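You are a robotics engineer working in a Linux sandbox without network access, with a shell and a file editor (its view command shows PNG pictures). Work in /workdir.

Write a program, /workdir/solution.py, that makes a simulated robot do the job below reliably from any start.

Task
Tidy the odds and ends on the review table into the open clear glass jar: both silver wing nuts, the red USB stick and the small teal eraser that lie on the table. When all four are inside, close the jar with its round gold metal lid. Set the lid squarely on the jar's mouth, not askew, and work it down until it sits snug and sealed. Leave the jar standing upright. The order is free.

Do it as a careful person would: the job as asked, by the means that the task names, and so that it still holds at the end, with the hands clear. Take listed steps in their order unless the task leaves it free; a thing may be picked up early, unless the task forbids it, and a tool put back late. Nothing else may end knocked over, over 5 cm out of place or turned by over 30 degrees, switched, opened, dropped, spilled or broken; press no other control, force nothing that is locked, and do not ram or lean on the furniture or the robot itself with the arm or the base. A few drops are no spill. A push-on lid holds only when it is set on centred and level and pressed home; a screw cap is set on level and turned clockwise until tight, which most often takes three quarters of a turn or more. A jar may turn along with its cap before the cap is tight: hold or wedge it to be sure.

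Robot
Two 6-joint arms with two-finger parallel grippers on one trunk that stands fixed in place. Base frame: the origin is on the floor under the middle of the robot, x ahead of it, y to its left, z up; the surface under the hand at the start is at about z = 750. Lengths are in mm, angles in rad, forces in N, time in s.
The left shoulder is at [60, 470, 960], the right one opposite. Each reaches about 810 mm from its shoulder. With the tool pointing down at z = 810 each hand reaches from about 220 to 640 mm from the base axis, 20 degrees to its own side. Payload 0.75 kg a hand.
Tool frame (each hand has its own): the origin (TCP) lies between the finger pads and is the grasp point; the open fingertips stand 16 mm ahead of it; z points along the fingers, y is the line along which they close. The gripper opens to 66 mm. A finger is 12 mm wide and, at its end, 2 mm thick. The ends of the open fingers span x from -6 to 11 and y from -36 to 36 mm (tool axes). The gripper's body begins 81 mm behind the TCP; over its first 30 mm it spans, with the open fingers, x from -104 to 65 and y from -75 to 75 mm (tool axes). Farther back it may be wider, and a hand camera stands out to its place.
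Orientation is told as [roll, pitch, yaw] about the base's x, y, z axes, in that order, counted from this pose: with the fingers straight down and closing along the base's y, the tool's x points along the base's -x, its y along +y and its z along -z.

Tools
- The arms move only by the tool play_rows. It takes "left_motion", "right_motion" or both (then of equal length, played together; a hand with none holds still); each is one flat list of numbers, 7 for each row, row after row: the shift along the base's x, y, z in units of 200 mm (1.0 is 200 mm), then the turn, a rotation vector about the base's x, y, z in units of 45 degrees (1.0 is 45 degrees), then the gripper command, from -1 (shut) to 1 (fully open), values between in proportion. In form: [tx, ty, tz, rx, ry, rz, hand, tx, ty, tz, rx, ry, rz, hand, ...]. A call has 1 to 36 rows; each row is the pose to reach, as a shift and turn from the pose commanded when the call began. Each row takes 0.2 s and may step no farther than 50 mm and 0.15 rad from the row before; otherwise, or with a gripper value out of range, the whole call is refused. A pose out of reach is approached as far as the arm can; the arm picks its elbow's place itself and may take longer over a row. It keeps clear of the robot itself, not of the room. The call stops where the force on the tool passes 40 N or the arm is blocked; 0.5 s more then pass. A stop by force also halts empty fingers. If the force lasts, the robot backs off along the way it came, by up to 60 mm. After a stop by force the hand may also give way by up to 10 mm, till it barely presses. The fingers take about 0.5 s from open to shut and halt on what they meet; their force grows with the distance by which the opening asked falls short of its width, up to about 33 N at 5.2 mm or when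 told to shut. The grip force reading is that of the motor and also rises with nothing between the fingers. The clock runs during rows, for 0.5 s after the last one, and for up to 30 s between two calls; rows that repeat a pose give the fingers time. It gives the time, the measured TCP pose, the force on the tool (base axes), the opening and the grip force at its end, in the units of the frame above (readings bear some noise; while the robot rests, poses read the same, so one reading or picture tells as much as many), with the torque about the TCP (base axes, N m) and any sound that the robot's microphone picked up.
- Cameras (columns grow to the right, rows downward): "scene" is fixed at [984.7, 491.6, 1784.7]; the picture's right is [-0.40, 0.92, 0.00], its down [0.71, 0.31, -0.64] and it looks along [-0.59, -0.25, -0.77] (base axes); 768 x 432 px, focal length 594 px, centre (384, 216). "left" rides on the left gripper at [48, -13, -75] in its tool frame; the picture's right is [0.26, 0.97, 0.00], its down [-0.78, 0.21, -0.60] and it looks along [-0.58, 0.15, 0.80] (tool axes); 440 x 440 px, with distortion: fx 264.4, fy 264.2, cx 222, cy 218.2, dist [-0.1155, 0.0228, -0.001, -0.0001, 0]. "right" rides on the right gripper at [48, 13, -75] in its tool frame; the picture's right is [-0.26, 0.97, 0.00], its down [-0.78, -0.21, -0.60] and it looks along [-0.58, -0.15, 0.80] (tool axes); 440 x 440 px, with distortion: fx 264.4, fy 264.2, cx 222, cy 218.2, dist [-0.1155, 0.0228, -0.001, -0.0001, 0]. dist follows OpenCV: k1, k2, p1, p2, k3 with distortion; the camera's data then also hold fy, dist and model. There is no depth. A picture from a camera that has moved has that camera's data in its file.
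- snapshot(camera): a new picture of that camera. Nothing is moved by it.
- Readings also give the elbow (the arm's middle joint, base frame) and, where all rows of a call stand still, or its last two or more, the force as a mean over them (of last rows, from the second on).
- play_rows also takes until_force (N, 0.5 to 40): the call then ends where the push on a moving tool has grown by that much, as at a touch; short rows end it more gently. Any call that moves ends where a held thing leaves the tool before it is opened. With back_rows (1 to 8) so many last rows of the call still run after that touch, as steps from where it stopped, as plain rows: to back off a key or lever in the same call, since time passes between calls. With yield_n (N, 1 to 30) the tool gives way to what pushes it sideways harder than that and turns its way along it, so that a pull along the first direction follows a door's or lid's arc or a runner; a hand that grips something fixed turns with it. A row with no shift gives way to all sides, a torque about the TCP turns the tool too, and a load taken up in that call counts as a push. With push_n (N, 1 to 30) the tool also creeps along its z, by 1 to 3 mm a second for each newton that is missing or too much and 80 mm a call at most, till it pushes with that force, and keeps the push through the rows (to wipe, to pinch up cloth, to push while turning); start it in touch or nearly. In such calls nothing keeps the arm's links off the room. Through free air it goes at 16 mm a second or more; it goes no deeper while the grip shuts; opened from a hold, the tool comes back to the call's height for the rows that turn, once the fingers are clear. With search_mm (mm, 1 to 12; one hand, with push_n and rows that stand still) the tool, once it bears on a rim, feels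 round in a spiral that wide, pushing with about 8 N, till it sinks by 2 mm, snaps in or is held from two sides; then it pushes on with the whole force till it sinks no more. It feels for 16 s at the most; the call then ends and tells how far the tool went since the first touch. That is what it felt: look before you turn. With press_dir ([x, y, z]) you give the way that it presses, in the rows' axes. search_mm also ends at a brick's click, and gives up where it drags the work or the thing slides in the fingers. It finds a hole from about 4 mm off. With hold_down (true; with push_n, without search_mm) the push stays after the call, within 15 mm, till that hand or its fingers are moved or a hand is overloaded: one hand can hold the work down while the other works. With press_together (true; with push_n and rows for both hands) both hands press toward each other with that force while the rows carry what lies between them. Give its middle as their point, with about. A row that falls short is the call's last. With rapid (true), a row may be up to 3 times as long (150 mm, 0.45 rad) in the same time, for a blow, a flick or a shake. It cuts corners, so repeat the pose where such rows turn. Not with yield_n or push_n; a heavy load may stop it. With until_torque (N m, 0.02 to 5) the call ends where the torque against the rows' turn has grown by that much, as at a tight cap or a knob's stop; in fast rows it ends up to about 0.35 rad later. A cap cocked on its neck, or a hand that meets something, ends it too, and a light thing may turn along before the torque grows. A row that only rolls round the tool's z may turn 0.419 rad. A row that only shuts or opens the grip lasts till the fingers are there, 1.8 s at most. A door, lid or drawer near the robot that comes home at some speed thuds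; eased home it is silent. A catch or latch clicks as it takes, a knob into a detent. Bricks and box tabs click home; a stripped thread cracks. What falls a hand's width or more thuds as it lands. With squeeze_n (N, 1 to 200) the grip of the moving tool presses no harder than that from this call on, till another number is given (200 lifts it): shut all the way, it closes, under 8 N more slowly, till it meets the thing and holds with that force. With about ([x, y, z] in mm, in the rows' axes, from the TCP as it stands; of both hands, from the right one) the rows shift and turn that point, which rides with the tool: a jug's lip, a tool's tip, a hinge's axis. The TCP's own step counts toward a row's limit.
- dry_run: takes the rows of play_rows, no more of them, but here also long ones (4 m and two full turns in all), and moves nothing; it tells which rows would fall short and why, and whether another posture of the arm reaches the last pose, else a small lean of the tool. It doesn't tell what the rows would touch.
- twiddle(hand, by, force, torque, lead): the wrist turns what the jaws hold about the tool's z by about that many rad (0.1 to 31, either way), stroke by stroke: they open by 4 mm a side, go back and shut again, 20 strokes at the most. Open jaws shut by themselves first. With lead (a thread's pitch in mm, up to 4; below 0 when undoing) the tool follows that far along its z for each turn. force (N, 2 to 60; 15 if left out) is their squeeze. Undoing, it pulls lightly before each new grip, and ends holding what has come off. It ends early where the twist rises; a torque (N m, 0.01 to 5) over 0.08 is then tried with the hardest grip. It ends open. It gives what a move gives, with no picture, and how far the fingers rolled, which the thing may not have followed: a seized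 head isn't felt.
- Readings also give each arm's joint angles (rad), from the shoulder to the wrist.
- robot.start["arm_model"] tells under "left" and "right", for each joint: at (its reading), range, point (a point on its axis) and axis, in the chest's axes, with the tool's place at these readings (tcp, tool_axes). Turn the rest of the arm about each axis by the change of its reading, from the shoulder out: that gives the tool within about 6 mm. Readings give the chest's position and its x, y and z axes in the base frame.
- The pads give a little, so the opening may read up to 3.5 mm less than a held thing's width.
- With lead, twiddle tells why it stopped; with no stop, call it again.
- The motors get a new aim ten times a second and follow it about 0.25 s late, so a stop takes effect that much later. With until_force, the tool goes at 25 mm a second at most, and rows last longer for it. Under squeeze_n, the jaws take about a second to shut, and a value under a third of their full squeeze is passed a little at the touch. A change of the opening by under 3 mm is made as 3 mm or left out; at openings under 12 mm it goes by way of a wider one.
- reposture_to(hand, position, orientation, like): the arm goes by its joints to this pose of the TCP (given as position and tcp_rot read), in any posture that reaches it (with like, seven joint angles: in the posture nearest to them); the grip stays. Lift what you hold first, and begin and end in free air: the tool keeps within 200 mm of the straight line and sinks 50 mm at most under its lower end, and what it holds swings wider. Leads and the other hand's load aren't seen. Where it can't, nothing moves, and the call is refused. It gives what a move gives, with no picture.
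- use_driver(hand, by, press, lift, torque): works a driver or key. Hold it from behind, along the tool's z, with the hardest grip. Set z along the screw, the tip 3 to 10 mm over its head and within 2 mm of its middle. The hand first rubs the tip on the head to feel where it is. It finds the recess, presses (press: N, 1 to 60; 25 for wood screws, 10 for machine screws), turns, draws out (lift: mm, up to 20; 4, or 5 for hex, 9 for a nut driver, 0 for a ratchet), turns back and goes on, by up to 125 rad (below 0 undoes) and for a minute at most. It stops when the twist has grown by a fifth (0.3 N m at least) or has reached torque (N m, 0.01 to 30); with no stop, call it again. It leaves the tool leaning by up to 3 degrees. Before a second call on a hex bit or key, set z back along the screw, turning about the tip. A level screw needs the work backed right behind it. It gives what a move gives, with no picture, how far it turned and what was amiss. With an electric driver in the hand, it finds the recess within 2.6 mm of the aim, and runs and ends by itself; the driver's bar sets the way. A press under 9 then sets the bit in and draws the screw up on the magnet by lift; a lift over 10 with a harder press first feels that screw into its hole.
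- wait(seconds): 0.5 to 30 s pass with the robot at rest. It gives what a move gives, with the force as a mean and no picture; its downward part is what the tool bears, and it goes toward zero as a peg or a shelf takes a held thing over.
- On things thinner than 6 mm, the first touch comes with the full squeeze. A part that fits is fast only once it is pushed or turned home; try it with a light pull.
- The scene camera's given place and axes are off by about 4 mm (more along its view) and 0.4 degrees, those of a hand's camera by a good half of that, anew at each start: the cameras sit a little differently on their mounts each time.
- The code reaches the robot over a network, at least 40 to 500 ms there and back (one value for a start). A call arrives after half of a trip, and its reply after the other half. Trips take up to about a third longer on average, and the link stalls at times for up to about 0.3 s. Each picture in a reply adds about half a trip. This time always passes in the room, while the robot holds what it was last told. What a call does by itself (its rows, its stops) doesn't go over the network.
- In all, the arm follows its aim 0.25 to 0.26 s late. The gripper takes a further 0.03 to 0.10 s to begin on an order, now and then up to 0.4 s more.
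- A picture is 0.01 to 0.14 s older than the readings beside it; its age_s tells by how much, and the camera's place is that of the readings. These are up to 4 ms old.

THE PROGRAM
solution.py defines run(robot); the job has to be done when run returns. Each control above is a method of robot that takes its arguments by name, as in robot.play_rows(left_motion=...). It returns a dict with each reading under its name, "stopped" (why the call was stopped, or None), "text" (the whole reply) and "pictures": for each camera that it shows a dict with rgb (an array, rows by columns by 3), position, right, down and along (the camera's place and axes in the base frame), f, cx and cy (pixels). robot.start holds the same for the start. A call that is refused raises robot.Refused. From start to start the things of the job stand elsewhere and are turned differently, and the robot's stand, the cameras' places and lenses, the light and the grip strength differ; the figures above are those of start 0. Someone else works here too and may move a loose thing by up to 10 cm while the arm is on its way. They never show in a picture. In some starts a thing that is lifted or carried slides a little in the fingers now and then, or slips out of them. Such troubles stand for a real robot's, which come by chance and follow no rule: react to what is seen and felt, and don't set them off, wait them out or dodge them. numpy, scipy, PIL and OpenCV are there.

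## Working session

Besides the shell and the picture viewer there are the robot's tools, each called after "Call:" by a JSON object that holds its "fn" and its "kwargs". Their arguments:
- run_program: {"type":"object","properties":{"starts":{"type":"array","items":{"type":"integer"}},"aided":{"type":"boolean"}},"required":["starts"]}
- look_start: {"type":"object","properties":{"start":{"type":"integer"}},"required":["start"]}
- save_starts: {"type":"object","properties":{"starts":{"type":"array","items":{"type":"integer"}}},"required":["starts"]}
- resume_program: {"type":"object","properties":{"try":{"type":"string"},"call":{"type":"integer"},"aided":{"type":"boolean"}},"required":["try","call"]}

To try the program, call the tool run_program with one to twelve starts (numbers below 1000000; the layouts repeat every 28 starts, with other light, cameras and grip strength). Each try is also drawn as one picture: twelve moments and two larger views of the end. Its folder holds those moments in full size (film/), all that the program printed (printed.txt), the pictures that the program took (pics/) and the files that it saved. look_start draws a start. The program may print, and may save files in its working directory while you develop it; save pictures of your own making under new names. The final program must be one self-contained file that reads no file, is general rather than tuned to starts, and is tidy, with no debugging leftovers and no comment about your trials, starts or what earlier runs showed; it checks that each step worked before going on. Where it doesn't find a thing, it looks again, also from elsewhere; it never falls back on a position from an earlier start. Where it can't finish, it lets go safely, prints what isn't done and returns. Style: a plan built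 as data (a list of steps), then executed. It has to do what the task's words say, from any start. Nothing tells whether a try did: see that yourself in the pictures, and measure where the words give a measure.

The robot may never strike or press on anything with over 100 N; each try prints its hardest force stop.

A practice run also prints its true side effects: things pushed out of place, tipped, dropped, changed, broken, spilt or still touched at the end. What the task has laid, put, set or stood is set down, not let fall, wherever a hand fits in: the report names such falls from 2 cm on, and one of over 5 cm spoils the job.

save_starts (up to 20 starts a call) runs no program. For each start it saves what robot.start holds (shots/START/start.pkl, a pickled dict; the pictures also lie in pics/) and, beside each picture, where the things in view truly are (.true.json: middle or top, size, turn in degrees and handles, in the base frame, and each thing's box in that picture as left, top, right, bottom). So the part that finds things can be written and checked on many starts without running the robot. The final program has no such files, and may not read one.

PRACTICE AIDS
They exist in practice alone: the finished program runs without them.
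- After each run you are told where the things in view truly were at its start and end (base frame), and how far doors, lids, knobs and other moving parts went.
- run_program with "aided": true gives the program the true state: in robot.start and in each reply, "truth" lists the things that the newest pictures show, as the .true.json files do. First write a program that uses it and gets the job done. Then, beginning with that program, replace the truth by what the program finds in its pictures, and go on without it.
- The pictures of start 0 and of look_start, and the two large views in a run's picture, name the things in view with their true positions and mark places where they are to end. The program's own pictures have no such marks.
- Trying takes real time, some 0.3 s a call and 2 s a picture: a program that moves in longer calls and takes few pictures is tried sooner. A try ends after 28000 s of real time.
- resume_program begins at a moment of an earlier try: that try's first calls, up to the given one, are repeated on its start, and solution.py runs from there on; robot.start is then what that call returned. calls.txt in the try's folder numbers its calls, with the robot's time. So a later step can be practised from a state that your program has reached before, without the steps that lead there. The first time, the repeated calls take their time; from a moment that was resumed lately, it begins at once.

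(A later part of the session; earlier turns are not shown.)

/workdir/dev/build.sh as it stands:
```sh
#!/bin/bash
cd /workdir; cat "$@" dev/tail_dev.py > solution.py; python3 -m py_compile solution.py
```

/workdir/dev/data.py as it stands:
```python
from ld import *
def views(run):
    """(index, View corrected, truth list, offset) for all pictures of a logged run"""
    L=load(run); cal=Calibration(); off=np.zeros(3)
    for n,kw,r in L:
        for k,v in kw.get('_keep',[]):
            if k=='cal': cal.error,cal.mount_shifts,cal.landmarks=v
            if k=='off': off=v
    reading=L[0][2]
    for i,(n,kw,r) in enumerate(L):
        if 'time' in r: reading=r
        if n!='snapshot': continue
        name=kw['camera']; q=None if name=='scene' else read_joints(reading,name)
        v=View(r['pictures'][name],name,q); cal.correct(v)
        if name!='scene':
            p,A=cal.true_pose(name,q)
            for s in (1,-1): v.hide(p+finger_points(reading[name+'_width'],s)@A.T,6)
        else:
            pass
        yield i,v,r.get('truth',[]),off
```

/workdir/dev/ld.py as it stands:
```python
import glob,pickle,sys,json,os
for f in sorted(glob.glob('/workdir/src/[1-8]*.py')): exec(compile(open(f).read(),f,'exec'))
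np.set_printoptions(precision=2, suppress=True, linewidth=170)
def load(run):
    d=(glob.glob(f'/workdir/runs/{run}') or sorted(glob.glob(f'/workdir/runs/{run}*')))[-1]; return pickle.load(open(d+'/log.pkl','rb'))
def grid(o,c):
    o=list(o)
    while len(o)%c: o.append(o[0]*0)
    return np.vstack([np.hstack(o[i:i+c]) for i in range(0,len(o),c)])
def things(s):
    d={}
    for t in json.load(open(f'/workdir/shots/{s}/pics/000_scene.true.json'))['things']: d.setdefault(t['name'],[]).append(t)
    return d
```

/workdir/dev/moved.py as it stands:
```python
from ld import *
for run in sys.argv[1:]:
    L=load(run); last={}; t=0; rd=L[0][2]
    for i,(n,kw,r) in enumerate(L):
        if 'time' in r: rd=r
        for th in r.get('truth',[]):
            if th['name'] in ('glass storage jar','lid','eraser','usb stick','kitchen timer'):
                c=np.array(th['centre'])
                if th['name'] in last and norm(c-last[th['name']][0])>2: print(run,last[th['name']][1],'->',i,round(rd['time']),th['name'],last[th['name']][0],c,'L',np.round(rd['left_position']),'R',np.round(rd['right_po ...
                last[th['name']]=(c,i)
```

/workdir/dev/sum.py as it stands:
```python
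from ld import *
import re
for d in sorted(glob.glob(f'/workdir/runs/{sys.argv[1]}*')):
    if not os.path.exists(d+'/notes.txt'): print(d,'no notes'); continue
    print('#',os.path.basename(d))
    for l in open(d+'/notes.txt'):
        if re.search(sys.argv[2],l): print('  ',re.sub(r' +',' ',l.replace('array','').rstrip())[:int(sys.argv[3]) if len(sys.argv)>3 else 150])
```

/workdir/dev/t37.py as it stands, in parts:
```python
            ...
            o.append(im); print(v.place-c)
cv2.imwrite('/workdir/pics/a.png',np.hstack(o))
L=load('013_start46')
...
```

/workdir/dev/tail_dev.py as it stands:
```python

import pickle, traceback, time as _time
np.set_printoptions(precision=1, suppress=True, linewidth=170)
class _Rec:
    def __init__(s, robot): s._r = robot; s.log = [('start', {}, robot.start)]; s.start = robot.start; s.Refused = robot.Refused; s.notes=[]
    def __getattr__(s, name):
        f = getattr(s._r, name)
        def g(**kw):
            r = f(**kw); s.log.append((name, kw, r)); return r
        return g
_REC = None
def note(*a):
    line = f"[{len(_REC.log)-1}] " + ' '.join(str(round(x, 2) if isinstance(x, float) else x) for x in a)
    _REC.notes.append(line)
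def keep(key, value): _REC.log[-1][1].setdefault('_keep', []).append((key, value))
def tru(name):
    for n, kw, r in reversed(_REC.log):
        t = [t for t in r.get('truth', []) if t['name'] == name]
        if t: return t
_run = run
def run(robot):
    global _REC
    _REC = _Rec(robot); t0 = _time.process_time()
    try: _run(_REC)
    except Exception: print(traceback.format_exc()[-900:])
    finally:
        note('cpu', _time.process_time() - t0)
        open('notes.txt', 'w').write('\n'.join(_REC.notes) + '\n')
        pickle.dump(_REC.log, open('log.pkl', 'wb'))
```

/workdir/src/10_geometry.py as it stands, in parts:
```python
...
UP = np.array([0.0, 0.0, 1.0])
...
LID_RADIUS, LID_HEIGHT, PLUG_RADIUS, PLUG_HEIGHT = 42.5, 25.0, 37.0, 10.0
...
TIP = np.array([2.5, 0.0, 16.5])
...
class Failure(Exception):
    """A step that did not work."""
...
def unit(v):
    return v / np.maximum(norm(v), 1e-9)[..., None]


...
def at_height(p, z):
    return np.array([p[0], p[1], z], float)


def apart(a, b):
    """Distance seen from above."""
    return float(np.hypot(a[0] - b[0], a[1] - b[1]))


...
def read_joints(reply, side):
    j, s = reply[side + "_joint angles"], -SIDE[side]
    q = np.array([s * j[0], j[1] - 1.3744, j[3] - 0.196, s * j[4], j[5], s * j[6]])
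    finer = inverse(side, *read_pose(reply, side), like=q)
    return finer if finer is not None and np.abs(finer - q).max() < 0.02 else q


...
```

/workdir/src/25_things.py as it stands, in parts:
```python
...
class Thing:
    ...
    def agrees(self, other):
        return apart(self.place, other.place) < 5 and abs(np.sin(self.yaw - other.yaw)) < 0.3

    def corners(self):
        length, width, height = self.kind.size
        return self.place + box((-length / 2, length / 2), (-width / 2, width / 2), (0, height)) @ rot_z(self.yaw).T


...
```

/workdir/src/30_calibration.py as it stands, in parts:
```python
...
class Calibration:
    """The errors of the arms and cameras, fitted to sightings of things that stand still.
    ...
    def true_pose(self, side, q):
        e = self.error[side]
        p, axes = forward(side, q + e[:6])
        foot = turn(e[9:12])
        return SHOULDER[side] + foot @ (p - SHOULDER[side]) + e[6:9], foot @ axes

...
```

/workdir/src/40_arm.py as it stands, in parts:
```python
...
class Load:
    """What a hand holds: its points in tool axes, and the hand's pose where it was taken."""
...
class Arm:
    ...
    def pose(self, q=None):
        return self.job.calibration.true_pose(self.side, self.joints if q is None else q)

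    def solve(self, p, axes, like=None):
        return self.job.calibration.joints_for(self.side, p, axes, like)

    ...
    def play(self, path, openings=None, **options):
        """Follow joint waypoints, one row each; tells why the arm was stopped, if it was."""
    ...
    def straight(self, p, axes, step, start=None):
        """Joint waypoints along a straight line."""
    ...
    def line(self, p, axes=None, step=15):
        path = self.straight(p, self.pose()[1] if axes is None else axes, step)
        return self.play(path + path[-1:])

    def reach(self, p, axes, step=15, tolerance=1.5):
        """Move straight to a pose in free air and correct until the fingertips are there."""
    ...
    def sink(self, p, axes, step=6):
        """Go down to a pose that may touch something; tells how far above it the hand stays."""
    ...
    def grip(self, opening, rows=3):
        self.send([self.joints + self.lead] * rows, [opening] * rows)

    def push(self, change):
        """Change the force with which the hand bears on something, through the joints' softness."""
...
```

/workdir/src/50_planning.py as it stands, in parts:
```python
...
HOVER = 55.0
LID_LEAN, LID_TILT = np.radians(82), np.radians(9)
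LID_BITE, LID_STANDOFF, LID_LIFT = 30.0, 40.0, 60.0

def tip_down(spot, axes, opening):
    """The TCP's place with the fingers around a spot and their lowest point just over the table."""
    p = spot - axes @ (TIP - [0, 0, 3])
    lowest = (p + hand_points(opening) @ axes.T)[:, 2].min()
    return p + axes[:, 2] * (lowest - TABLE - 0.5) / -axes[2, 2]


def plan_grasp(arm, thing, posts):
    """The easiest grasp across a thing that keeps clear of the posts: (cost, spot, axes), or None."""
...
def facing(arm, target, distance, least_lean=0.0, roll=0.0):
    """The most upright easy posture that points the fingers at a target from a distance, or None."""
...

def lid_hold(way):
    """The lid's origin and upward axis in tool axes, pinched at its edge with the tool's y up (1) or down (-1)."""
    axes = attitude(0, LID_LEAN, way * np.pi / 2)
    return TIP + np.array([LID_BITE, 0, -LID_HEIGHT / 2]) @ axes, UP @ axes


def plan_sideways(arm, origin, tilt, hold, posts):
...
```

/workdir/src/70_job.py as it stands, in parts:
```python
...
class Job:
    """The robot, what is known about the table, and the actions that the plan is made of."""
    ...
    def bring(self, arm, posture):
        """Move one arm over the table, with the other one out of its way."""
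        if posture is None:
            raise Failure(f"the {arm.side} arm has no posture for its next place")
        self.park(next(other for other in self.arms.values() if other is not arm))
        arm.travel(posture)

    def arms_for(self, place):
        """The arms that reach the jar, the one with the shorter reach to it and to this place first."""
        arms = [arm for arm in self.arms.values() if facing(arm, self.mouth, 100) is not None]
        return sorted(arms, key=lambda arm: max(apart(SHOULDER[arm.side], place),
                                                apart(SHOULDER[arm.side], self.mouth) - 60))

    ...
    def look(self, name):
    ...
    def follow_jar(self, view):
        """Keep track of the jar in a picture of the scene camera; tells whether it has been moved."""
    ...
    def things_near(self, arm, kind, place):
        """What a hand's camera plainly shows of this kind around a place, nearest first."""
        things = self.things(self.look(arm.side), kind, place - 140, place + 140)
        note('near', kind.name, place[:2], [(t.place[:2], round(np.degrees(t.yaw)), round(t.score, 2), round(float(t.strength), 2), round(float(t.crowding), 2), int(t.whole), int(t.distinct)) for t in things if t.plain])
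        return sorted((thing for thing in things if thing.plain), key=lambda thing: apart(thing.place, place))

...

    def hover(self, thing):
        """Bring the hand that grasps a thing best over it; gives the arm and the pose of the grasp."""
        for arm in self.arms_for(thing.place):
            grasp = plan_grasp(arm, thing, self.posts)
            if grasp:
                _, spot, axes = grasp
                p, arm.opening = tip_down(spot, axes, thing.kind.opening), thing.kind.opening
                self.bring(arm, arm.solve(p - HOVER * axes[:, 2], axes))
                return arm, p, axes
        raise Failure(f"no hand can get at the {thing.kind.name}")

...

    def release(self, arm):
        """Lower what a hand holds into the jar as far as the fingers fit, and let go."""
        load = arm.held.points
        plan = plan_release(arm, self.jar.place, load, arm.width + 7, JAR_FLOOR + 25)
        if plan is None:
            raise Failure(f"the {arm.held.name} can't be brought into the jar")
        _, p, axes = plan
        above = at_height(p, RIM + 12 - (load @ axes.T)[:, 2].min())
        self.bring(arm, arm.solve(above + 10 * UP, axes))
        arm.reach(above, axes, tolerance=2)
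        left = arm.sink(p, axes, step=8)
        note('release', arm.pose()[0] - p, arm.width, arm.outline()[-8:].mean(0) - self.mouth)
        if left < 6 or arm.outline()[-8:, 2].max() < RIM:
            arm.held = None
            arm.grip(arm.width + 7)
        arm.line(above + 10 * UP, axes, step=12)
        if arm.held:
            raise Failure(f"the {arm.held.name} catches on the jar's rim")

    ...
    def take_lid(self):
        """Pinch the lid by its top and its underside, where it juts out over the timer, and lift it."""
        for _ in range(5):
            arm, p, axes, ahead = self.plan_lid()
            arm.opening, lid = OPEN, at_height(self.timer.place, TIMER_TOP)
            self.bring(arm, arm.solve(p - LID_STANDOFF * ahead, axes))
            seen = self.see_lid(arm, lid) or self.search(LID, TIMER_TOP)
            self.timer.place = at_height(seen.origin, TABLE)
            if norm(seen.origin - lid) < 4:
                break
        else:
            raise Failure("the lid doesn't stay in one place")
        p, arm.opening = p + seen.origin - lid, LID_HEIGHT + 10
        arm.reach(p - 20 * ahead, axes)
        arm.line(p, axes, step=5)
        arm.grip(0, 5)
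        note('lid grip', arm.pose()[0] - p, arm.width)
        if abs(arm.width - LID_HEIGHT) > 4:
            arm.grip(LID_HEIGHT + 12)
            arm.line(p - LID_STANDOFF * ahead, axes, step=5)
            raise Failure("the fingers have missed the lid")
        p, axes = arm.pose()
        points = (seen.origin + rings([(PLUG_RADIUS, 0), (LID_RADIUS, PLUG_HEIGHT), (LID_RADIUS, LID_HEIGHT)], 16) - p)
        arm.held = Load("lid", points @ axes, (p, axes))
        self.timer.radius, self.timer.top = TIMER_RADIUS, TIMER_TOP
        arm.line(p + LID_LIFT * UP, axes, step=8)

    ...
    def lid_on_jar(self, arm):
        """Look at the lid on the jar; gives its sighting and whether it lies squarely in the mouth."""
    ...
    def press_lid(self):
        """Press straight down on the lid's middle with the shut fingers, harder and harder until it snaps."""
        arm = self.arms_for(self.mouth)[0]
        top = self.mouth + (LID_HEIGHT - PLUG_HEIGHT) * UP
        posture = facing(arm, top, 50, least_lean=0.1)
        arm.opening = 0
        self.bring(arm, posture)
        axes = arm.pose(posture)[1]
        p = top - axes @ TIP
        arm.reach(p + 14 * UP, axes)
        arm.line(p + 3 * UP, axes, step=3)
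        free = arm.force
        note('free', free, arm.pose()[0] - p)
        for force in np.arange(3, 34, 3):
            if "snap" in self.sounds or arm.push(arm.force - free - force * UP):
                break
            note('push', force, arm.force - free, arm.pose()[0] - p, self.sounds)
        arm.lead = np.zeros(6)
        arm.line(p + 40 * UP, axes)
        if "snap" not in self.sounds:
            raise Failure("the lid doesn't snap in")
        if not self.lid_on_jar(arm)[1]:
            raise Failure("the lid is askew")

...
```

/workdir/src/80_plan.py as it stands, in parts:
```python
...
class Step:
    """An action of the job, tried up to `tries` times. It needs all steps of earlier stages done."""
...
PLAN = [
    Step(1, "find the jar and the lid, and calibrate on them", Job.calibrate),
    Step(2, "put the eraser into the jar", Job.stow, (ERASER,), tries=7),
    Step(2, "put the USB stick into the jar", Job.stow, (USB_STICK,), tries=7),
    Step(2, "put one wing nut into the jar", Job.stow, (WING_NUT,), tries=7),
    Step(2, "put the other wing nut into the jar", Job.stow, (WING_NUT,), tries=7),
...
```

```bash
cd /workdir/dev; cat > t40.py <<'EOF'
from ld import *
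L=load(sys.argv[1])
cal=Calibration()
for n,kw,r in L:
    for k,v in kw.get('_keep',[]):
        if k=='cal': cal.error,cal.mount_shifts,cal.landmarks=v
side=sys.argv[4]
for i in range(int(sys.argv[2]),int(sys.argv[3])):
    n,kw,r=L[i]
    s=f'{i} {n} '
    if 'time' in r:
        p,A=cal.true_pose(side,read_joints(r,side)); s+=f"tip {np.round(p+A@TIP,1)} w {r[side+'_width']} F {r[side+'_force']} {r.get('heard')} {r['stopped']}"
    for t in r.get('truth',[]):
        if t['name'] in('lid','kitchen timer'): s+=f"\n      {t['name']} {t['centre']} {t.get('foot_top_z')} {t.get('yaw_deg','')}"
    print(s, list(r.get('pictures',{})))
print([t for t in L[0][2]['truth'] if t['name'] in ('lid','kitchen timer')])
print(cal.landmarks)
EOF
python3 t40.py 013_start46 133 155 right
```

```text
133 play_rows tip [ 456.5 -211.7  831.5] w 65.8 F [-4.4, -2.3, 10.9] None None
      lid [520.0, -170.0, 825.0] [812.0, 837.0] 
      kitchen timer [520.0, -170.0, 767.0] [750.0, 784.0]  []
134 snapshot 
      lid [520.0, -170.0, 825.0] [812.0, 837.0] 
      kitchen timer [520.0, -170.0, 767.0] [750.0, 784.0]  ['right']
135 play_rows tip [ 477.4 -199.2  824.5] w 34.9 F [-6.2, -5.5, 8.2] None None
      lid [520.0, -170.0, 825.0] [812.0, 837.0] 
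      kitchen timer [520.0, -170.0, 767.0] [750.0, 784.0]  []
136 play_rows tip [ 494.3 -187.9  822. ] w 34.9 F [-6.7, -4.9, 8.2] None None
      lid [520.0, -170.0, 825.0] [812.0, 837.0] 
      kitchen timer [520.0, -170.0, 767.0] [750.0, 784.0]  []
137 play_rows tip [ 496.3 -186.6  825.6] w 16.7 F [-4.8, -4.0, 7.7] None None
      lid [525.0, -167.0, 830.0] [803.0, 856.0] 
      kitchen timer [523.0, -168.0, 767.0] [750.0, 784.0]  []
138 play_rows tip [ 496.  -186.8  823. ] w 36.5 F [-4.0, -2.5, 7.1] None None
      lid [526.0, -166.0, 825.0] [812.0, 837.0] 
      kitchen timer [523.0, -168.0, 767.0] [750.0, 784.0]  []
139 play_rows tip [ 462.3 -209.4  828.1] w 36.5 F [7.4, 4.8, -14.0] None None
      lid [526.0, -166.0, 825.0] [812.0, 837.0] 
      kitchen timer [523.0, -168.0, 767.0] [750.0, 784.0]  []
140 play_rows tip [ 465.1 -208.8  997.2] w 36.5 F [9.9, 8.1, -9.0] None None
      lid [526.0, -166.0, 825.0] [812.0, 837.0] 
      kitchen timer [523.0, -168.0, 767.0] [750.0, 784.0]  []
141 reposture_to tip [443.5 -64.  932.8] w 36.5 F [-15.6, -17.8, -4.3] None None
      lid [526.0, -166.0, 825.0] [812.0, 837.0] 
      kitchen timer [523.0, -168.0, 767.0] [750.0, 784.0]  []
142 play_rows tip [444.4 -57.6 916.7] w 36.5 F [2.5, 1.7, 5.4] None None
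      lid [526.0, -166.0, 825.0] [812.0, 837.0] 
      kitchen timer [523.0, -168.0, 767.0] [750.0, 784.0]  []
143 snapshot 
      lid [526.0, -166.0, 825.0] [812.0, 837.0] 
      kitchen timer [523.0, -168.0, 767.0] [750.0, 784.0]  ['right']
144 play_rows tip [436.9 -63.7 933.5] w 65.7 F [8.4, 6.0, -6.0] None None
      lid [526.0, -166.0, 825.0] [812.0, 837.0] 
      kitchen timer [523.0, -168.0, 767.0] [750.0, 784.0]  []
145 reposture_to tip [ 460.8 -208.1  982.2] w 65.7 F [11.9, 7.5, -7.3] None None
      lid [526.0, -166.0, 825.0] [812.0, 837.0] 
      kitchen timer [523.0, -168.0, 767.0] [750.0, 784.0]  []
146 play_rows tip [ 456.3 -210.6  831.3] w 65.7 F [-3.1, -0.3, 10.8] None None
      lid [526.0, -166.0, 825.0] [812.0, 837.0] 
      kitchen timer [523.0, -168.0, 767.0] [750.0, 784.0]  []
147 snapshot 
      lid [526.0, -166.0, 825.0] [812.0, 837.0] 
      kitchen timer [523.0, -168.0, 767.0] [750.0, 784.0]  ['right']
148 play_rows tip [ 466.5 -206.3  823.9] w 65.7 F [-5.0, -4.5, 10.9] None None
      lid [526.0, -166.0, 825.0] [812.0, 837.0] 
      kitchen timer [523.0, -168.0, 767.0] [750.0, 784.0]  []
149 snapshot 
      lid [526.0, -166.0, 825.0] [812.0, 837.0] 
      kitchen timer [523.0, -168.0, 767.0] [750.0, 784.0]  ['right']
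150 play_rows tip [ 482.6 -195.5  824.9] w 34.6 F [-7.3, -4.9, 8.4] None None
      lid [526.0, -166.0, 825.0] [812.0, 837.0] 
      kitchen timer [523.0, -168.0, 767.0] [750.0, 784.0]  []
151 play_rows tip [ 500.7 -183.4  823.7] w 34.4 F [-7.7, -7.0, 7.7] None None
      lid [526.0, -166.0, 825.0] [812.0, 837.0] 
      kitchen timer [523.0, -168.0, 767.0] [750.0, 785.0]  []
152 play_rows tip [ 501.2 -182.7  823.9] w 25.1 F [-6.3, -3.9, 6.1] None None
      lid [527.0, -165.0, 826.0] [810.0, 842.0] 
      kitchen timer [523.0, -168.0, 767.0] [750.0, 784.0]  []
153 play_rows tip [ 501.3 -182.   880.6] w 25.1 F [7.6, 6.4, -14.8] None None
      lid [526.0, -164.0, 883.0] [867.0, 899.0] 
      kitchen timer [524.0, -168.0, 767.0] [750.0, 784.0]  []
154 snapshot 
      lid [526.0, -164.0, 883.0] [867.0, 899.0] 
      kitchen timer [524.0, -168.0, 767.0] [750.0, 784.0]  ['right']
[{'name': 'lid', 'centre': [520.0, -170.0, 825.0], 'size': [85.0, 85.0, 25.0], 'yaw': -90.0, 'tilt': 0, 'foot_top_z': [812.0, 837.0]}, {'name': 'kitchen timer', 'centre': [520.0, -170.0, 767.0], 'size': [62.0, 62.0, 34.0], 'yaw': -90.0, 'tilt': 0, 'foot_top_z': [750.0, 784.0]}]
[array([456.38, -47.83, 750.  ]), array([ 520.39, -171.35,  812.  ])]
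```

```bash
cd /workdir; python3 - <<'EOF'
p='src/70_job.py'; s=open(p).read()
old=s[s.index('    def hover(self, thing):'):s.index('    def release(self, arm):')]
new='''    def hover(self, thing, arms):
        """Bring the hand that grasps a thing best over it; gives the arm, the spot and the axes of the grasp."""
        grasps = [(grasp[0] + 0.4 * rank, arm, *grasp[1:]) for rank, arm in enumerate(arms)
                  for grasp in [plan_grasp(arm, thing, self.posts)] if grasp]
        if not grasps:
            raise Failure(f"no hand can get at the {thing.kind.name}")
        _, arm, spot, axes = min(grasps, key=lambda grasp: grasp[0])
        arm.opening = thing.kind.opening
        self.bring(arm, arm.solve(tip_down(spot, axes, arm.opening) - HOVER * axes[:, 2], axes))
        return arm, spot, axes

    def pick(self, thing):
        """Look at a thing from just above until it is seen lying still, then take it."""
        kind = thing.kind
        for _ in range(6):
            arm, _, _ = self.hover(thing, self.arms_for(thing.place))
            jar_moved = self.follow_jar(self.look("scene"))
            things = [other for other in self.things_near(arm, kind, thing.place)
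                      if other.distinct or apart(other.place, thing.place) < 15]
            if not things:
                raise Failure(f"the {kind.name} is no longer where it was")
            before, thing = thing, things[0]
            if thing.agrees(before) and not jar_moved:
                break
        else:
            raise Failure(f"the {kind.name} doesn't stay in one place")
        keep('thing', (thing.place, thing.yaw))
        arm, spot, axes = self.hover(thing, [arm])
        p, lowest = (tip_down(spot, axes, opening) for opening in (kind.opening, kind.size[1] + 6))
        arm.reach(p - 24 * axes[:, 2], axes)
        landed = arm.sink(p, axes) < 4
        if landed and p[2] - lowest[2] > 1.5:
            arm.grip(kind.size[1] + 6)
            arm.sink(lowest, axes)
        if landed:
            arm.grip(0, 4)
        note('grip', arm.side, landed, arm.pose()[0] - lowest, arm.width, 'bank', np.degrees(np.arcsin(axes[2, 1])))
        if landed and 4 < arm.width < kind.size[1] + 7:
            p, axes = arm.pose()
            points = (thing.corners() - p) @ axes
            arm.held = Load(kind.name, points - [0, points[:, 1].mean(), 0], (p, axes))
        else:
            arm.grip(kind.opening)
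        arm.line(p - HOVER * axes[:, 2], axes, step=10)
        if not arm.held:
            raise Failure(f"the fingers have missed the {kind.name}")

'''
s=s.replace(old,new)
old=s[s.index("        p, arm.opening = p + seen.origin - lid, LID_HEIGHT + 10"):s.index("        if abs(arm.width - LID_HEIGHT) > 4:")]
new='''        p, arm.opening = p + seen.origin - lid, LID_HEIGHT + 12
        arm.reach(p - 20 * ahead, axes)
        arm.line(p, axes, step=5)
        note('lid in', arm.pose()[0] - p, arm.width)
        path = arm.straight(p + 4 * UP, axes, 2.5)
        arm.play(path + path[-1:] * 4, [arm.opening] * len(path) + [0] * 4)
        note('lid grip', arm.pose()[0] - p, arm.width)
'''
s=s.replace(old,new)
old=s[s.index("        free = arm.force\n"):s.index("        arm.lead = np.zeros(6)\n        arm.line(p + 40 * UP, axes)")]
new='''        free = arm.force
        note('free', free, arm.pose()[0] - p)
        for force in range(3, 37, 3):
            if "snap" in self.sounds or apart(arm.pose()[0], p) > 6 or arm.push(-3 * UP):
                break
            note('push', force, arm.force - free, arm.pose()[0] - p, self.sounds)
'''
s=s.replace(old,new)
open(p,'w').write(s)
p='src/50_planning.py'; s=open(p).read()
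s=s.replace("LID_BITE, LID_STANDOFF, LID_LIFT = 30.0, 40.0, 60.0","LID_BITE, LID_STANDOFF, LID_LIFT = 27.0, 43.0, 60.0").replace("\n\n\n\n\ndef lid_hold","\n\n\ndef lid_hold")
open(p,'w').write(s)
EOF
cat > dev/x6.py <<'EOF'
# experiment: lid only, press test up to 33 N ignoring the snap
_press = Job.press_lid
def press_hard(self):
    arm = self.arms_for(self.mouth)[0]
    top = self.mouth + (LID_HEIGHT - PLUG_HEIGHT) * UP
    posture = facing(arm, top, 50, least_lean=0.1)
    arm.opening = 0
    self.bring(arm, posture)
    axes = arm.pose(posture)[1]
    p = top - axes @ TIP
    arm.reach(p + 14 * UP, axes)
    arm.line(p + 3 * UP, axes, step=3)
    free = arm.force
    note('free', free, arm.pose()[0] - p, 'lean', np.degrees(np.arccos(-axes[2,2])))
    for force in range(3, 37, 3):
        self.sounds = ''
        st = arm.push(-3 * UP)
        note('push', force, arm.force - free, arm.pose()[0] - p, self.sounds, st, [t['centre'] for t in tru('glass storage jar')])
        if st or apart(arm.pose()[0], p) > 8: break
    arm.lead = np.zeros(6)
    arm.line(p + 40 * UP, axes)
    self.lid_on_jar(arm)
PLAN[:] = [PLAN[0], PLAN[5], PLAN[6], Step(5, 'press', press_hard)]
EOF
dev/build.sh src/[1-8]*.py dev/x6.py
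```

```text
(no output)
```

Call:
{"fn": "run_program", "kwargs": {"starts": [46,48,49,50], "aided": true}}

```text
start 46: the program ran to its end; ended at 146 s after 72 calls; force stops 1, the hardest at 40 N; side effects: none; picture: runs/014_start46/film.png
truly, at the start (base frame, mm): wing nut middle [509.0, 170.0, 760.0], turned 80.0 degrees; glass storage jar middle [455.0, -47.0, 797.0], turned 129.0 degrees; wing nut middle [426.0, 39.0, 760.0], turned 153.0 degrees; usb stick middle [386.0, 200.0, 754.0], turned 150.0 degrees; eraser middle [546.0, -429.0, 756.0], turned 53.0 degrees; lid middle [520.0, -170.0, 825.0], turned -90.0 degrees; dial middle [520.0, -170.0, 798.0], turned to 0.0 degrees (shut 0.0, open 355.0); kitchen timer middle [520.0, -170.0, 767.0], turned -90.0 degrees; index card middle [675.0, -280.0, 751.0], turned -87.0 degrees; padlock middle [690.0, -150.0, 757.0], turned -70.0 degrees; calliper slider middle [683.0, 106.0, 757.0], slid to 12.0 (shut 0.0, open 145.0); digital calliper middle [674.0, 49.0, 754.0], turned -90.0 degrees
truly, at the end (base frame, mm): wing nut middle [509.0, 170.0, 760.0], turned 80.0 degrees; glass storage jar middle [455.0, -47.0, 797.0], turned 129.0 degrees; wing nut middle [426.0, 39.0, 760.0], turned 153.0 degrees; usb stick middle [386.0, 200.0, 754.0], turned 150.0 degrees; eraser middle [546.0, -429.0, 756.0], turned 53.0 degrees; dial middle [520.0, -170.0, 798.0], turned to 0.0 degrees (shut 0.0, open 355.0)
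truly, parts that move: dial turns from 0 (shut) to 355 (open) degrees: 0 at the start, 0 to 0 on the way, 0 at the end; calliper slider slides from 0 (shut) to 145 (open) mm: 12 at the start, 12 to 12 on the way, 12 at the end; ink pad lid turns from 0 (shut) to 150 (open) degrees: -0 at the start, -0 to -0 on the way, -0 at the end; torch button slides from 0 (shut) to 2 (open) mm: -0 at the start, -0 to -0 on the way, -0 at the end; tare button slides from 0 (shut) to 2 (open) mm: -0 at the start, -0 to -0 on the way, -0 at the end; scale power button slides from 0 (shut) to 2 (open) mm: -0 at the start, -0 to -0 on the way, -0 at the end
The jar is filled and sealed.

start 48: the program ran to its end; ended at 173 s after 90 calls; force stops 1, the hardest at 40 N; side effects: none; picture: runs/014_start48/film.png
truly, at the start (base frame, mm): wing nut middle [508.0, 86.0, 760.0], turned 7.0 degrees; glass storage jar middle [478.0, -23.0, 797.0], turned 91.0 degrees; wing nut middle [496.0, 183.0, 760.0], turned -13.0 degrees; usb stick middle [542.0, 329.0, 754.0], turned 105.0 degrees; eraser middle [412.0, -343.0, 756.0], turned -42.0 degrees; lid middle [470.0, -170.0, 825.0], turned -90.0 degrees; dial middle [470.0, -170.0, 798.0], turned to 0.0 degrees (shut 0.0, open 355.0); kitchen timer middle [470.0, -170.0, 767.0], turned -90.0 degrees; tare button middle [644.0, 204.0, 768.0], slid to -0.0 (shut 0.0, open 2.0); calliper slider middle [633.0, 106.0, 757.0], slid to 12.0 (shut 0.0, open 145.0); scale power button middle [644.0, 296.0, 768.0], slid to -0.0 (shut 0.0, open 2.0); digital calliper middle [624.0, 49.0, 754.0], turned -90.0 degrees; padlock middle [640.0, -150.0, 757.0], turned -70.0 degrees; digital scale middle [700.0, 250.0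, 760.0], turned -90.0 degrees; index card middle [625.0, -280.0, 751.0], turned -87.0 degrees
truly, at the end (base frame, mm): wing nut middle [508.0, 86.0, 760.0], turned 7.0 degrees; glass storage jar middle [486.0, -20.0, 797.0], turned 91.0 degrees; wing nut middle [496.0, 183.0, 760.0], turned -13.0 degrees; usb stick middle [542.0, 329.0, 754.0], turned 105.0 degrees; eraser middle [412.0, -343.0, 756.0], turned -42.0 degrees; dial middle [470.0, -170.0, 798.0], turned to 0.0 degrees (shut 0.0, open 355.0); rubber stamp middle [630.0, -430.0, 785.0], turned -90.0 degrees; kitchen timer middle [470.0, -170.0, 767.0], turned -90.0 degrees
truly, parts that move: dial turns from 0 (shut) to 355 (open) degrees: 0 at the start, 0 to 0 on the way, 0 at the end; tare button slides from 0 (shut) to 2 (open) mm: -0 at the start, -0 to -0 on the way, -0 at the end; calliper slider slides from 0 (shut) to 145 (open) mm: 12 at the start, 12 to 12 on the way, 12 at the end; scale power button slides from 0 (shut) to 2 (open) mm: -0 at the start, -0 to -0 on the way, -0 at the end; torch button slides from 0 (shut) to 2 (open) mm: -0 at the start, -0 to -0 on the way, -0 at the end; ink pad lid turns from 0 (shut) to 150 (open) degrees: -0 at the start, -0 to -0 on the way, -0 at the end
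Trying to set the lid on the jar: the lid isn't to be seen in the hand.
The jar is filled and sealed.

start 49: the program ran to its end; ended at 179 s after 79 calls; force stops 1, the hardest at 40 N; side effects: none; picture: runs/014_start49/film.png
truly, at the start (base frame, mm): wing nut middle [321.0, 136.0, 760.0], turned -88.0 degrees; glass storage jar middle [412.0, -14.0, 797.0], turned -53.0 degrees; wing nut middle [381.0, 88.0, 760.0], turned -69.0 degrees; usb stick middle [461.0, 193.0, 754.0], turned 12.0 degrees; eraser middle [379.0, -183.0, 756.0], turned -25.0 degrees; lid middle [470.0, -170.0, 825.0], turned -90.0 degrees; dial middle [470.0, -170.0, 798.0], turned to 0.0 degrees (shut 0.0, open 355.0); kitchen timer middle [470.0, -170.0, 767.0], turned -90.0 degrees; padlock middle [640.0, -150.0, 757.0], turned -70.0 degrees; index card middle [625.0, -280.0, 751.0], turned -87.0 degrees; digital calliper middle [624.0, 49.0, 754.0], turned -90.0 degrees
truly, at the end (base frame, mm): wing nut middle [321.0, 136.0, 760.0], turned -88.0 degrees; glass storage jar middle [413.0, -13.0, 797.0], turned -53.0 degrees; wing nut middle [381.0, 88.0, 760.0], turned -69.0 degrees; usb stick middle [461.0, 193.0, 754.0], turned 12.0 degrees; eraser middle [379.0, -183.0, 756.0], turned -25.0 degrees; dial middle [470.0, -170.0, 798.0], turned to 0.0 degrees (shut 0.0, open 355.0); rubber stamp middle [630.0, -430.0, 785.0], turned -90.0 degrees; kitchen timer middle [470.0, -170.0, 767.0], turned -90.0 degrees
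truly, parts that move: dial turns from 0 (shut) to 355 (open) degrees: 0 at the start, 0 to 0 on the way, 0 at the end; ink pad lid turns from 0 (shut) to 150 (open) degrees: -0 at the start, -0 to -0 on the way, -0 at the end; calliper slider slides from 0 (shut) to 145 (open) mm: 12 at the start, 12 to 12 on the way, 12 at the end; tare button slides from 0 (shut) to 2 (open) mm: -0 at the start, -0 to -0 on the way, -0 at the end; scale power button slides from 0 (shut) to 2 (open) mm: -0 at the start, -0 to -0 on the way, -0 at the end; torch button slides from 0 (shut) to 2 (open) mm: -0 at the start, -0 to -0 on the way, -0 at the end
The jar is filled and sealed.

start 50: the program ran to its end; ended at 172 s after 93 calls; force stops 1, the hardest at 40 N; side effects: none; picture: runs/014_start50/film.png
truly, at the start (base frame, mm): wing nut middle [554.0, 97.0, 760.0], turned 13.0 degrees; glass storage jar middle [410.0, -48.0, 797.0], turned -100.0 degrees; wing nut middle [440.0, 242.0, 760.0], turned -76.0 degrees; usb stick middle [590.0, 274.0, 754.0], turned -140.0 degrees; eraser middle [533.0, -260.0, 756.0], turned -112.0 degrees; lid middle [520.0, -170.0, 825.0], turned -90.0 degrees; dial middle [520.0, -170.0, 798.0], turned to 0.0 degrees (shut 0.0, open 355.0); kitchen timer middle [520.0, -170.0, 767.0], turned -90.0 degrees; calliper slider middle [683.0, 106.0, 757.0], slid to 12.0 (shut 0.0, open 145.0)
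truly, at the end (base frame, mm): wing nut middle [554.0, 97.0, 760.0], turned 13.0 degrees; glass storage jar middle [411.0, -47.0, 797.0], turned -100.0 degrees; wing nut middle [440.0, 242.0, 760.0], turned -76.0 degrees; usb stick middle [590.0, 274.0, 754.0], turned -140.0 degrees; eraser middle [533.0, -260.0, 756.0], turned -112.0 degrees; dial middle [520.0, -170.0, 798.0], turned to 0.0 degrees (shut 0.0, open 355.0)
truly, parts that move: dial turns from 0 (shut) to 355 (open) degrees: 0 at the start, 0 to 0 on the way, 0 at the end; calliper slider slides from 0 (shut) to 145 (open) mm: 12 at the start, 12 to 12 on the way, 12 at the end; torch button slides from 0 (shut) to 2 (open) mm: -0 at the start, -0 to -0 on the way, -0 at the end; tare button slides from 0 (shut) to 2 (open) mm: -0 at the start, -0 to -0 on the way, -0 at the end; scale power button slides from 0 (shut) to 2 (open) mm: -0 at the start, -0 to -0 on the way, -0 at the end; ink pad lid turns from 0 (shut) to 150 (open) degrees: -0 at the start, -0 to -0 on the way, -0 at the end
Trying to set the lid on the jar: the lid isn't to be seen in the hand.
The jar is filled and sealed.
```

```bash
cd /workdir/dev; python3 sum.py 014 'lid |hold|push|free|!!' 150 | grep -v '=='; python3 moved.py 014_start46 014_start48 014_start49 014_start50 | grep -v ' lid '
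```

```text
# 014_start46
   [38] lid right [-1.1 0.8 0.4] [0.1 0.6 0. ] 0.95 0.68 1.0
   [41] lid in [-1.9 0. 0.1] 37.0
   [42] lid grip [0.4 0.8 4.5] 24.4
   [44] lid right [0.8 0.5 2.4] [-3.1 5.3 -0.2] 0.93 0.42 0.82
   [44] hold [ 2. -10.7 45.4] [ 0.2 99.9 -3.8]
   [47] lid right [ 4.5 6. -0.6] [-7.1 3. 0. ] 0.71 0.36 0.84
   [47] hold [ 2.8 -12.4 52.2] [ 4.8 99.7 -6.4]
   [51] lid right [ 4.6 6.3 -0.5] [-5.4 6.8 -0. ] 0.68 0.36 0.84
   [51] hold [ 2.9 -12.1 52.5] [ 2.6 99.7 -6.9]
   [53] lid down [-0.3 -0.7 -0. ] 23.9
   [60] lid right [ 2.4 1.9 -1.7] [ 0.7 -0.6 0. ] 0.99 0.75 1.0
   [63] free [5.8 6.2 8.3] [-0.9 -1.5 3.1] lean 9.74
   [64] push 3 [0.7 1.4 5.2] [-1.2 -1.5 2.4] None [[455.0, -47.0, 797.0]]
   [65] push 6 [-15.4 -14.3 5.6] [-1.6 -1.9 2. ] None [[455.0, -47.0, 797.0]]
   [66] push 9 [ 0.4 1.7 16.2] [-2.7 -2.8 1.7] snap None [[455.0, -47.0, 797.0]]
   [67] push 12 [-19.3 -19.1 10.9] [-3.1 -2.9 1.7] None [[455.0, -47.0, 797.0]]
   [68] push 15 [ 0.4 -0.6 -5.2] [-2. -3.5 2.3] stopped in row 4 (right hand): the force on the tool passed its limit at 40 N (the readings are from afte
   [71] lid right [ 0.8 0.3 -2.3] [ 0.5 -0.5 0. ] 0.96 0.74 1.0
# 014_start48
   [38] lid right [ 0.5 -0.1 0.5] [ 0.4 -0. 0. ] 0.97 0.66 1.0
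   [41] lid in [-0.4 0.1 -0.8] 37.0
   [42] lid grip [0.9 1.3 5. ] 24.4
   [44] lid right [-2.7 -1.6 3.5] [-3.3 5.6 -0.2] 0.84 0.45 0.82
   [44] hold [ 2.2 -10.8 40.6] [ -0.9 100. -2.1]
   [48] lid right [1.1 1. 2.8] [-5.9 5.5 0.3] 0.88 0.3 0.83
   [48] hold [ 1.7 -10.9 45.2] [-0.9 99.9 -3.8]
   [52] !! the lid isn't to be seen in the hand
   [53] lid right [11.4 12.3 -6. ] [-5.5 6.8 -0.1] 0.6 0.41 0.95
   [53] hold [ 2. -16.6 61.8] [-3.2 99.9 -4.1]
   [57] lid right [2. 2.6 1. ] [-7.9 6.5 0.4] 0.63 0.31 0.85
   [57] hold [ 2.1 -12.2 47.2] [ -2.4 100. -1.9]
   [61] lid right [ 4. 4.7 -3. ] [-7.1 5.8 -0.2] 0.62 0.41 0.95
   [61] hold [ 2.3 -15.8 50.8] [ -1.4 100. -1.4]
   [65] lid right [-1.5 -1.5 3.5] [-6.6 5.5 0.4] 0.83 0.32 0.81
   [65] hold [ 1.9 -10.7 41.5] [ -0.6 100. -2.4]
   [69] lid right [-1.9 -1.4 3. ] [-6.4 6.7 0.3] 0.81 0.31 0.82
   [69] hold [ 2.3 -11.3 41.4] [ -1.3 100. -1.7]
   [71] lid down [0.4 1. 5.8] 24.4
   [78] lid right [ 8.5 3.6 -1.8] [ 0.4 -0.3 0. ] 0.96 0.7 1.0
   [81] free [3.1 1.4 6.3] [ 0.5 -0.1 3.7] lean 17.76
   [82] push 3 [ 8.3 10.1 8.2] [ 0.6 -0. 2.2] None [[486.0, -20.0, 797.0]]
   [83] push 6 [ 7.1 8.6 10.1] [ 0.3 -0.3 1.9] snap None [[486.0, -20.0, 797.0]]
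   [84] push 9 [-7.8 -6.2 10.5] [ 0.2 -0.5 2. ] None [[486.0, -20.0, 797.0]]
   [85] push 12 [-7.1 -7.1 13.6] [ 0.3 -0.4 2. ] None [[486.0, -20.0, 797.0]]
   [86] push 15 [ 6.3 6.7 -3.4] [ 1.4 -1.3 2.2] stopped in row 3 (right hand): the force on the tool passed its limit at 40 N (the readings are from afte
   [89] lid right [ 8.4 3.4 -3. ] [ 0.7 -0.3 0. ] 0.96 0.71 1.0
# 014_start49
   [38] lid right [ 0.1 -0.3 0.8] [0.2 0.3 0. ] 0.98 0.7 1.0
   [43] lid in [-0.9 -0.6 -4.6] 36.9
   [44] lid grip [-0.5 1. 5.1] 24.2
   [46] lid right [-2.9 1.3 1.4] [-4.7 3.7 0.2] 0.67 0.35 0.83
   [46] hold [ 4.1 -12.6 43.7] [ 2.5 99.9 -3.6]
   [50] lid right [0.4 1. 0.9] [-7.1 5.5 0. ] 0.75 0.42 0.83
   [50] hold [ 1.6 -12.7 46.3] [ 2.3 99.9 -4.4]
   [54] lid right [0.3 1.1 0.7] [-7.2 5.5 0. ] 0.75 0.42 0.83
   [54] hold [ 1.8 -13. 46.3] [ 2.7 99.9 -4.5]
   [59] lid down [-1.6 1.1 3.7] 24.2
   [66] lid right [ 1.7 0.4 -1.6] [ 0.8 -0.4 0. ] 0.95 0.71 1.0
   [70] free [3.1 5.2 6.6] [ 0.3 -0.5 2.8] lean 9.74
   [71] push 3 [4. 2.7 6.3] [ 0.4 -0.5 1.4] snap None [[413.0, -13.0, 797.0]]
   [72] push 6 [ 1.9 2.8 10.5] [ 0.4 -0.4 1.4] None [[413.0, -13.0, 797.0]]
   [73] push 9 [ 9.9 12.3 14.8] [ 0.3 -0.4 1.5] None [[413.0, -13.0, 797.0]]
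   [74] push 12 [ 4.1 4.6 18.1] [ 0.3 -0.4 1.4] None [[413.0, -13.0, 797.0]]
   [75] push 15 [ -9. -13.1 -8.2] [ 0.1 -0.6 2.1] stopped in row 4 (right hand): the force on the tool passed its limit at 40 N (the readings are from af
   [78] lid right [ 1.8 0.9 -2.9] [ 1.1 -0.6 0. ] 0.96 0.72 1.0
# 014_start50
   [38] lid right [0.1 0.6 0.3] [-0.1 0.5 0. ] 0.98 0.72 1.0
   [45] lid in [-1.6 -0.1 -5.3] 37.0
   [46] lid grip [ 3.1 -0.9 5.6] 24.5
   [48] !! the lid isn't to be seen in the hand
   [49] lid right [ 1.8 -1. 2.9] [-4. 5.9 -0.3] 0.93 0.44 0.82
   [49] hold [ 3.3 -11.6 44.2] [ 0.4 100. -1. ]
   [57] lid right [ 2.7 -0. 1.5] [-6.2 4.4 0.2] 0.75 0.37 0.83
   [57] hold [ 3. -12.8 45. ] [ 1. 99.9 -4.5]
   [65] lid right [ 2.4 -0.6 1.3] [-8.2 4.6 0. ] 0.69 0.37 0.83
   [65] hold [ 3. -13.2 44.4] [ 3.8 99.9 -3.9]
   [71] lid down [ 0.2 0.1 -0.9] 24.5
   [78] lid right [ 0.5 1.2 -1.5] [ 0.3 -0.3 0. ] 0.95 0.74 1.0
   [83] free [-1.3 -3.2 4.3] [-0.3 1.2 2.3] lean 5.73
   [84] push 3 [4.1 6. 6.5] [0.6 2. 1.8] None [[411.0, -47.0, 797.0]]
   [85] push 6 [ 9.7 12.8 11.3] [0.4 1.8 1.5] None [[411.0, -47.0, 797.0]]
   [86] push 9 [ 4.8 7.5 14. ] [0.1 1.6 0.8] snap None [[411.0, -47.0, 797.0]]
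   [87] push 12 [ 3.3 5.7 17.6] [0.1 1.6 0.8] None [[411.0, -47.0, 797.0]]
   [88] push 15 [-0.3 1.9 20.6] [0.1 1.6 0.7] None [[411.0, -47.0, 797.0]]
   [89] push 18 [ 8. 10. -1.7] [1.5 0.7 1.1] stopped in row 4 (right hand): the force on the tool passed its limit at 40 N (the readings are from after t
   [92] lid right [ 0.8 1.6 -2.7] [ 0.5 -0.5 0. ] 0.97 0.74 1.0
014_start48 72 -> 73 146 glass storage jar [479. -22. 797.] [474. -26. 802.] L [ 278.  469. 1017.] R [455. -80. 854.]
014_start48 73 -> 74 147 glass storage jar [474. -26. 802.] [486. -20. 797.] L [ 278.  469. 1017.] R [440. -93. 910.]
014_start49 59 -> 60 145 glass storage jar [411. -14. 797.] [413. -13. 797.] L [ 275.  468. 1017.] R [385. -41. 868.]
```

```bash
cd /workdir/dev; grep -n "push_n" *.py | head -5; cat > t41.py <<'EOF'
from ld import *
import re
def calib(L):
    cal=Calibration()
    for n,kw,r in L:
        for k,v in kw.get('_keep',[]):
            if k=='cal': cal.error,cal.mount_shifts,cal.landmarks=v
    lid=[t for t in L[0][2]['truth'] if t['name']=='lid'][0]['centre']
    return cal, at_height(cal.landmarks[1]-lid,0)
if __name__=='__main__':
  for d in sorted(glob.glob(f'/workdir/runs/{sys.argv[1]}*')):
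    run=os.path.basename(d); L=load(run); cal,off=calib(L)
    N=open(d+'/notes.txt').read()
    a=int(re.findall(r'\[(\d+)\] lid grip',N)[-1]); b=int(re.findall(r'\[(\d+)\] lid down',N)[-1]); side=re.findall(r'\] lid (left|right)',N)[0]
    print('#',run,off)
    for i in range(a-1,b+4):
        n,kw,r=L[i]
        if 'time' not in r: continue
        if i>a+1 and i<b-1 and not (L[i+1][0]=='snapshot'): continue
        p,A=cal.true_pose(side,read_joints(r,side))
        t=[t for t in r.get('truth',[]) if t['name']=='lid']; j=[t for t in r.get('truth',[]) if t['name']=='glass storage jar']
        if not t: continue
        t=t[0]; c=np.array(t['centre'])+off; ah=unit(at_height(A[:,2],0))
        s=f"{i} mid in tool {np.round((c-p)@A,1)} tilt {t.get('tilt')} w {r[side+'_width']} lean {np.degrees(np.arccos(-A[2,2])):.0f}"
        if j and i>=b-1: e=np.array(t['centre'])-j[0]['centre']; s+=f" | lid-jar ahead {e@ah:.1f} side {e@np.cross(UP,ah):.1f} z {t['centre'][2]} jar {j[0]['centre']} {j[0].get('tilt')} F {r[side+'_force']}"
        print(s)
EOF
python3 t41.py 014
```

```text
# 014_start46 [-0.22 -1.18  0.  ]
41 mid in tool [ 0.1  4.1 45.3] tilt 0 w 37.0 lean 82
42 mid in tool [ 1.1  1.5 44.6] tilt 5 w 24.4 lean 82
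43 mid in tool [ 1.5  1.7 44.9] tilt 6 w 24.4 lean 82
46 mid in tool [ 2.9  0.1 51.2] tilt 9 w 23.9 lean 79
50 mid in tool [ 2.4  0.4 51. ] tilt 10 w 23.9 lean 77
52 mid in tool [ 3.3  0.9 51.5] tilt 11 w 23.9 lean 77 | lid-jar ahead 2.8 side -0.1 z 868.0 jar [455.0, -47.0, 797.0] 0 F [-5.4, -7.2, 8.3]
53 mid in tool [ 3.1  0.  51.6] tilt 11 w 23.9 lean 77 | lid-jar ahead 2.1 side -0.8 z 855.0 jar [455.0, -47.0, 797.0] 0 F [-4.5, -6.8, 7.4]
54 mid in tool [ 0.4 -6.3 52.4] tilt 2 w 32.1 lean 77 | lid-jar ahead 2.8 side -0.1 z 849.0 jar [455.0, -47.0, 797.0] 0 F [-2.2, -0.3, -10.2]
55 mid in tool [ 5.6 -7.2 77.5] tilt 0 w 32.1 lean 77 | lid-jar ahead 2.8 side -0.1 z 848.0 jar [455.0, -47.0, 797.0] 0 F [8.3, 8.0, -12.4]
56 mid in tool [  1.  -58.6 107.9] tilt 0 w 32.1 lean 77 | lid-jar ahead 2.8 side -0.1 z 848.0 jar [455.0, -47.0, 797.0] 0 F [8.0, 8.4, -12.6]
# 014_start48 [1.09 0.64 0.  ]
41 mid in tool [ 2.6  4.5 43. ] tilt 0 w 37.0 lean 82
42 mid in tool [ 1.9  1.7 43.9] tilt 6 w 24.4 lean 82
43 mid in tool [ 2.4  1.8 43.8] tilt 6 w 24.4 lean 82
47 mid in tool [ 1.8  1.5 45. ] tilt 8 w 24.4 lean 80
51 mid in tool [ 1.9  1.1 43.8] tilt 9 w 24.4 lean 79
56 mid in tool [ 1.9  1.2 44. ] tilt 10 w 24.4 lean 79
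60 mid in tool [ 1.8  0.9 44.6] tilt 8 w 24.4 lean 80
64 mid in tool [ 1.8  0.8 43.9] tilt 8 w 24.4 lean 80
68 mid in tool [ 1.5  1.  44.2] tilt 8 w 24.4 lean 80
70 mid in tool [ 2.4  1.4 44.4] tilt 9 w 24.4 lean 80 | lid-jar ahead 5.0 side 0.6 z 866.0 jar [478.0, -23.0, 797.0] 0 F [-9.0, -9.8, 7.7]
71 mid in tool [ 1.8  1.  44.7] tilt 7 w 24.4 lean 81 | lid-jar ahead 6.4 side 0.5 z 861.0 jar [478.0, -23.0, 797.0] 0 F [-8.5, -8.6, 10.2]
72 mid in tool [ 2.7 -1.  44.6] tilt 6 w 31.0 lean 81 | lid-jar ahead 5.7 side 1.2 z 860.0 jar [479.0, -22.0, 797.0] 0 F [-5.6, -6.3, 6.0]
73 mid in tool [ 3.8 -1.1 50.9] tilt 7 w 31.8 lean 80 | lid-jar ahead -7.8 side -0.5 z 853.0 jar [474.0, -26.0, 802.0] 8 F [9.8, 10.5, -9.4]
74 mid in tool [  0.2 -52.5 102.2] tilt 0 w 32.2 lean 79 | lid-jar ahead 0.7 side 0.7 z 848.0 jar [486.0, -20.0, 797.0] 0 F [10.6, 8.3, -12.3]
# 014_start49 [ 0.11 -0.21  0.  ]
43 mid in tool [ 2.7  8.5 43.8] tilt 0 w 36.9 lean 82
44 mid in tool [ 2.6  0.5 45.6] tilt 7 w 24.2 lean 82
45 mid in tool [ 2.9  0.3 45.6] tilt 7 w 24.2 lean 82
49 mid in tool [ 3.3 -0.7 45. ] tilt 11 w 24.2 lean 78
53 mid in tool [ 3.  -0.2 45.8] tilt 11 w 24.2 lean 78
58 mid in tool [ 3.  -0.5 44.9] tilt 11 w 24.2 lean 79 | lid-jar ahead 1.6 side 1.2 z 868.0 jar [412.0, -14.0, 797.0] 0 F [6.2, 8.7, -10.6]
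59 mid in tool [ 2.6 -0.  45.4] tilt 10 w 24.2 lean 79 | lid-jar ahead 3.2 side 2.4 z 860.0 jar [411.0, -14.0, 797.0] 0 F [-7.2, -8.1, 10.0]
60 mid in tool [ 3.8 -3.  46.7] tilt 11 w 32.0 lean 78 | lid-jar ahead 3.6 side 0.3 z 855.0 jar [413.0, -13.0, 797.0] 0 F [-4.6, -3.0, -7.0]
61 mid in tool [ 0.1 -3.4 70. ] tilt 0 w 32.2 lean 78 | lid-jar ahead -0.8 side -0.6 z 848.0 jar [413.0, -13.0, 797.0] 0 F [9.1, 9.4, -11.9]
62 mid in tool [ -1.9 -61.5  97.3] tilt 0 w 32.2 lean 78 | lid-jar ahead -0.8 side -0.6 z 848.0 jar [413.0, -13.0, 797.0] 0 F [6.4, 9.6, -11.3]
# 014_start50 [-3.46  2.36  0.  ]
45 mid in tool [ 1.2  9.7 43.3] tilt 0 w 37.0 lean 82
46 mid in tool [ 3.1  0.3 43.7] tilt 7 w 24.5 lean 82
47 mid in tool [ 3.3  0.6 43.5] tilt 7 w 24.5 lean 82
56 mid in tool [ 3.3  0.1 44. ] tilt 9 w 24.5 lean 80
64 mid in tool [ 2.9  0.4 44. ] tilt 11 w 24.5 lean 78
70 mid in tool [ 2.5  0.3 44.1] tilt 11 w 24.5 lean 78 | lid-jar ahead 2.0 side -0.9 z 867.0 jar [410.0, -48.0, 797.0] 0 F [-2.7, -4.9, -5.3]
71 mid in tool [ 2.8  0.1 44. ] tilt 11 w 24.5 lean 79 | lid-jar ahead 2.0 side -0.9 z 855.0 jar [410.0, -48.0, 797.0] 0 F [-4.9, -8.8, 9.1]
72 mid in tool [ 1.5 -4.8 45.6] tilt 14 w 32.5 lean 79 | lid-jar ahead 2.8 side -0.3 z 857.0 jar [411.0, -47.0, 797.0] 0 F [5.8, 8.5, -12.6]
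73 mid in tool [ 4.9 -7.2 69.4] tilt 0 w 32.5 lean 79 | lid-jar ahead -0.6 side 0.8 z 848.0 jar [411.0, -47.0, 797.0] 0 F [6.2, 9.3, -10.9]
74 mid in tool [  3.5 -60.9  97.2] tilt 0 w 32.5 lean 79 | lid-jar ahead -0.6 side 0.8 z 848.0 jar [411.0, -47.0, 797.0] 0 F [7.4, 7.8, -11.1]
```

```bash
cd /workdir/dev; cat > t42.py <<'EOF'
from t41 import *
from data import views
o=[]
for run,idx in (('014_start48',(44,52,65)),('014_start50',(48,57)),('014_start46',(47,)),):
    L=load(run); cal,off=calib(L)
    for i,v,T,_ in views(run):
        if i in idx:
            im=v.rgb[...,::-1].copy()
            im[v.free==0]=(im[v.free==0]*.6+[60,0,0]).astype(np.uint8)
            im=np.rot90(im,1)[60:400,0:340]; im=cv2.resize(np.ascontiguousarray(im),None,fx=1.3,fy=1.3); cv2.putText(im,f'{run} {i}',(4,14),0,.5,(0,255,255)); o.append(im)
cv2.imwrite('/workdir/pics/a.png',grid(o,3))
EOF
python3 t42.py
```

```text
(no output)
```

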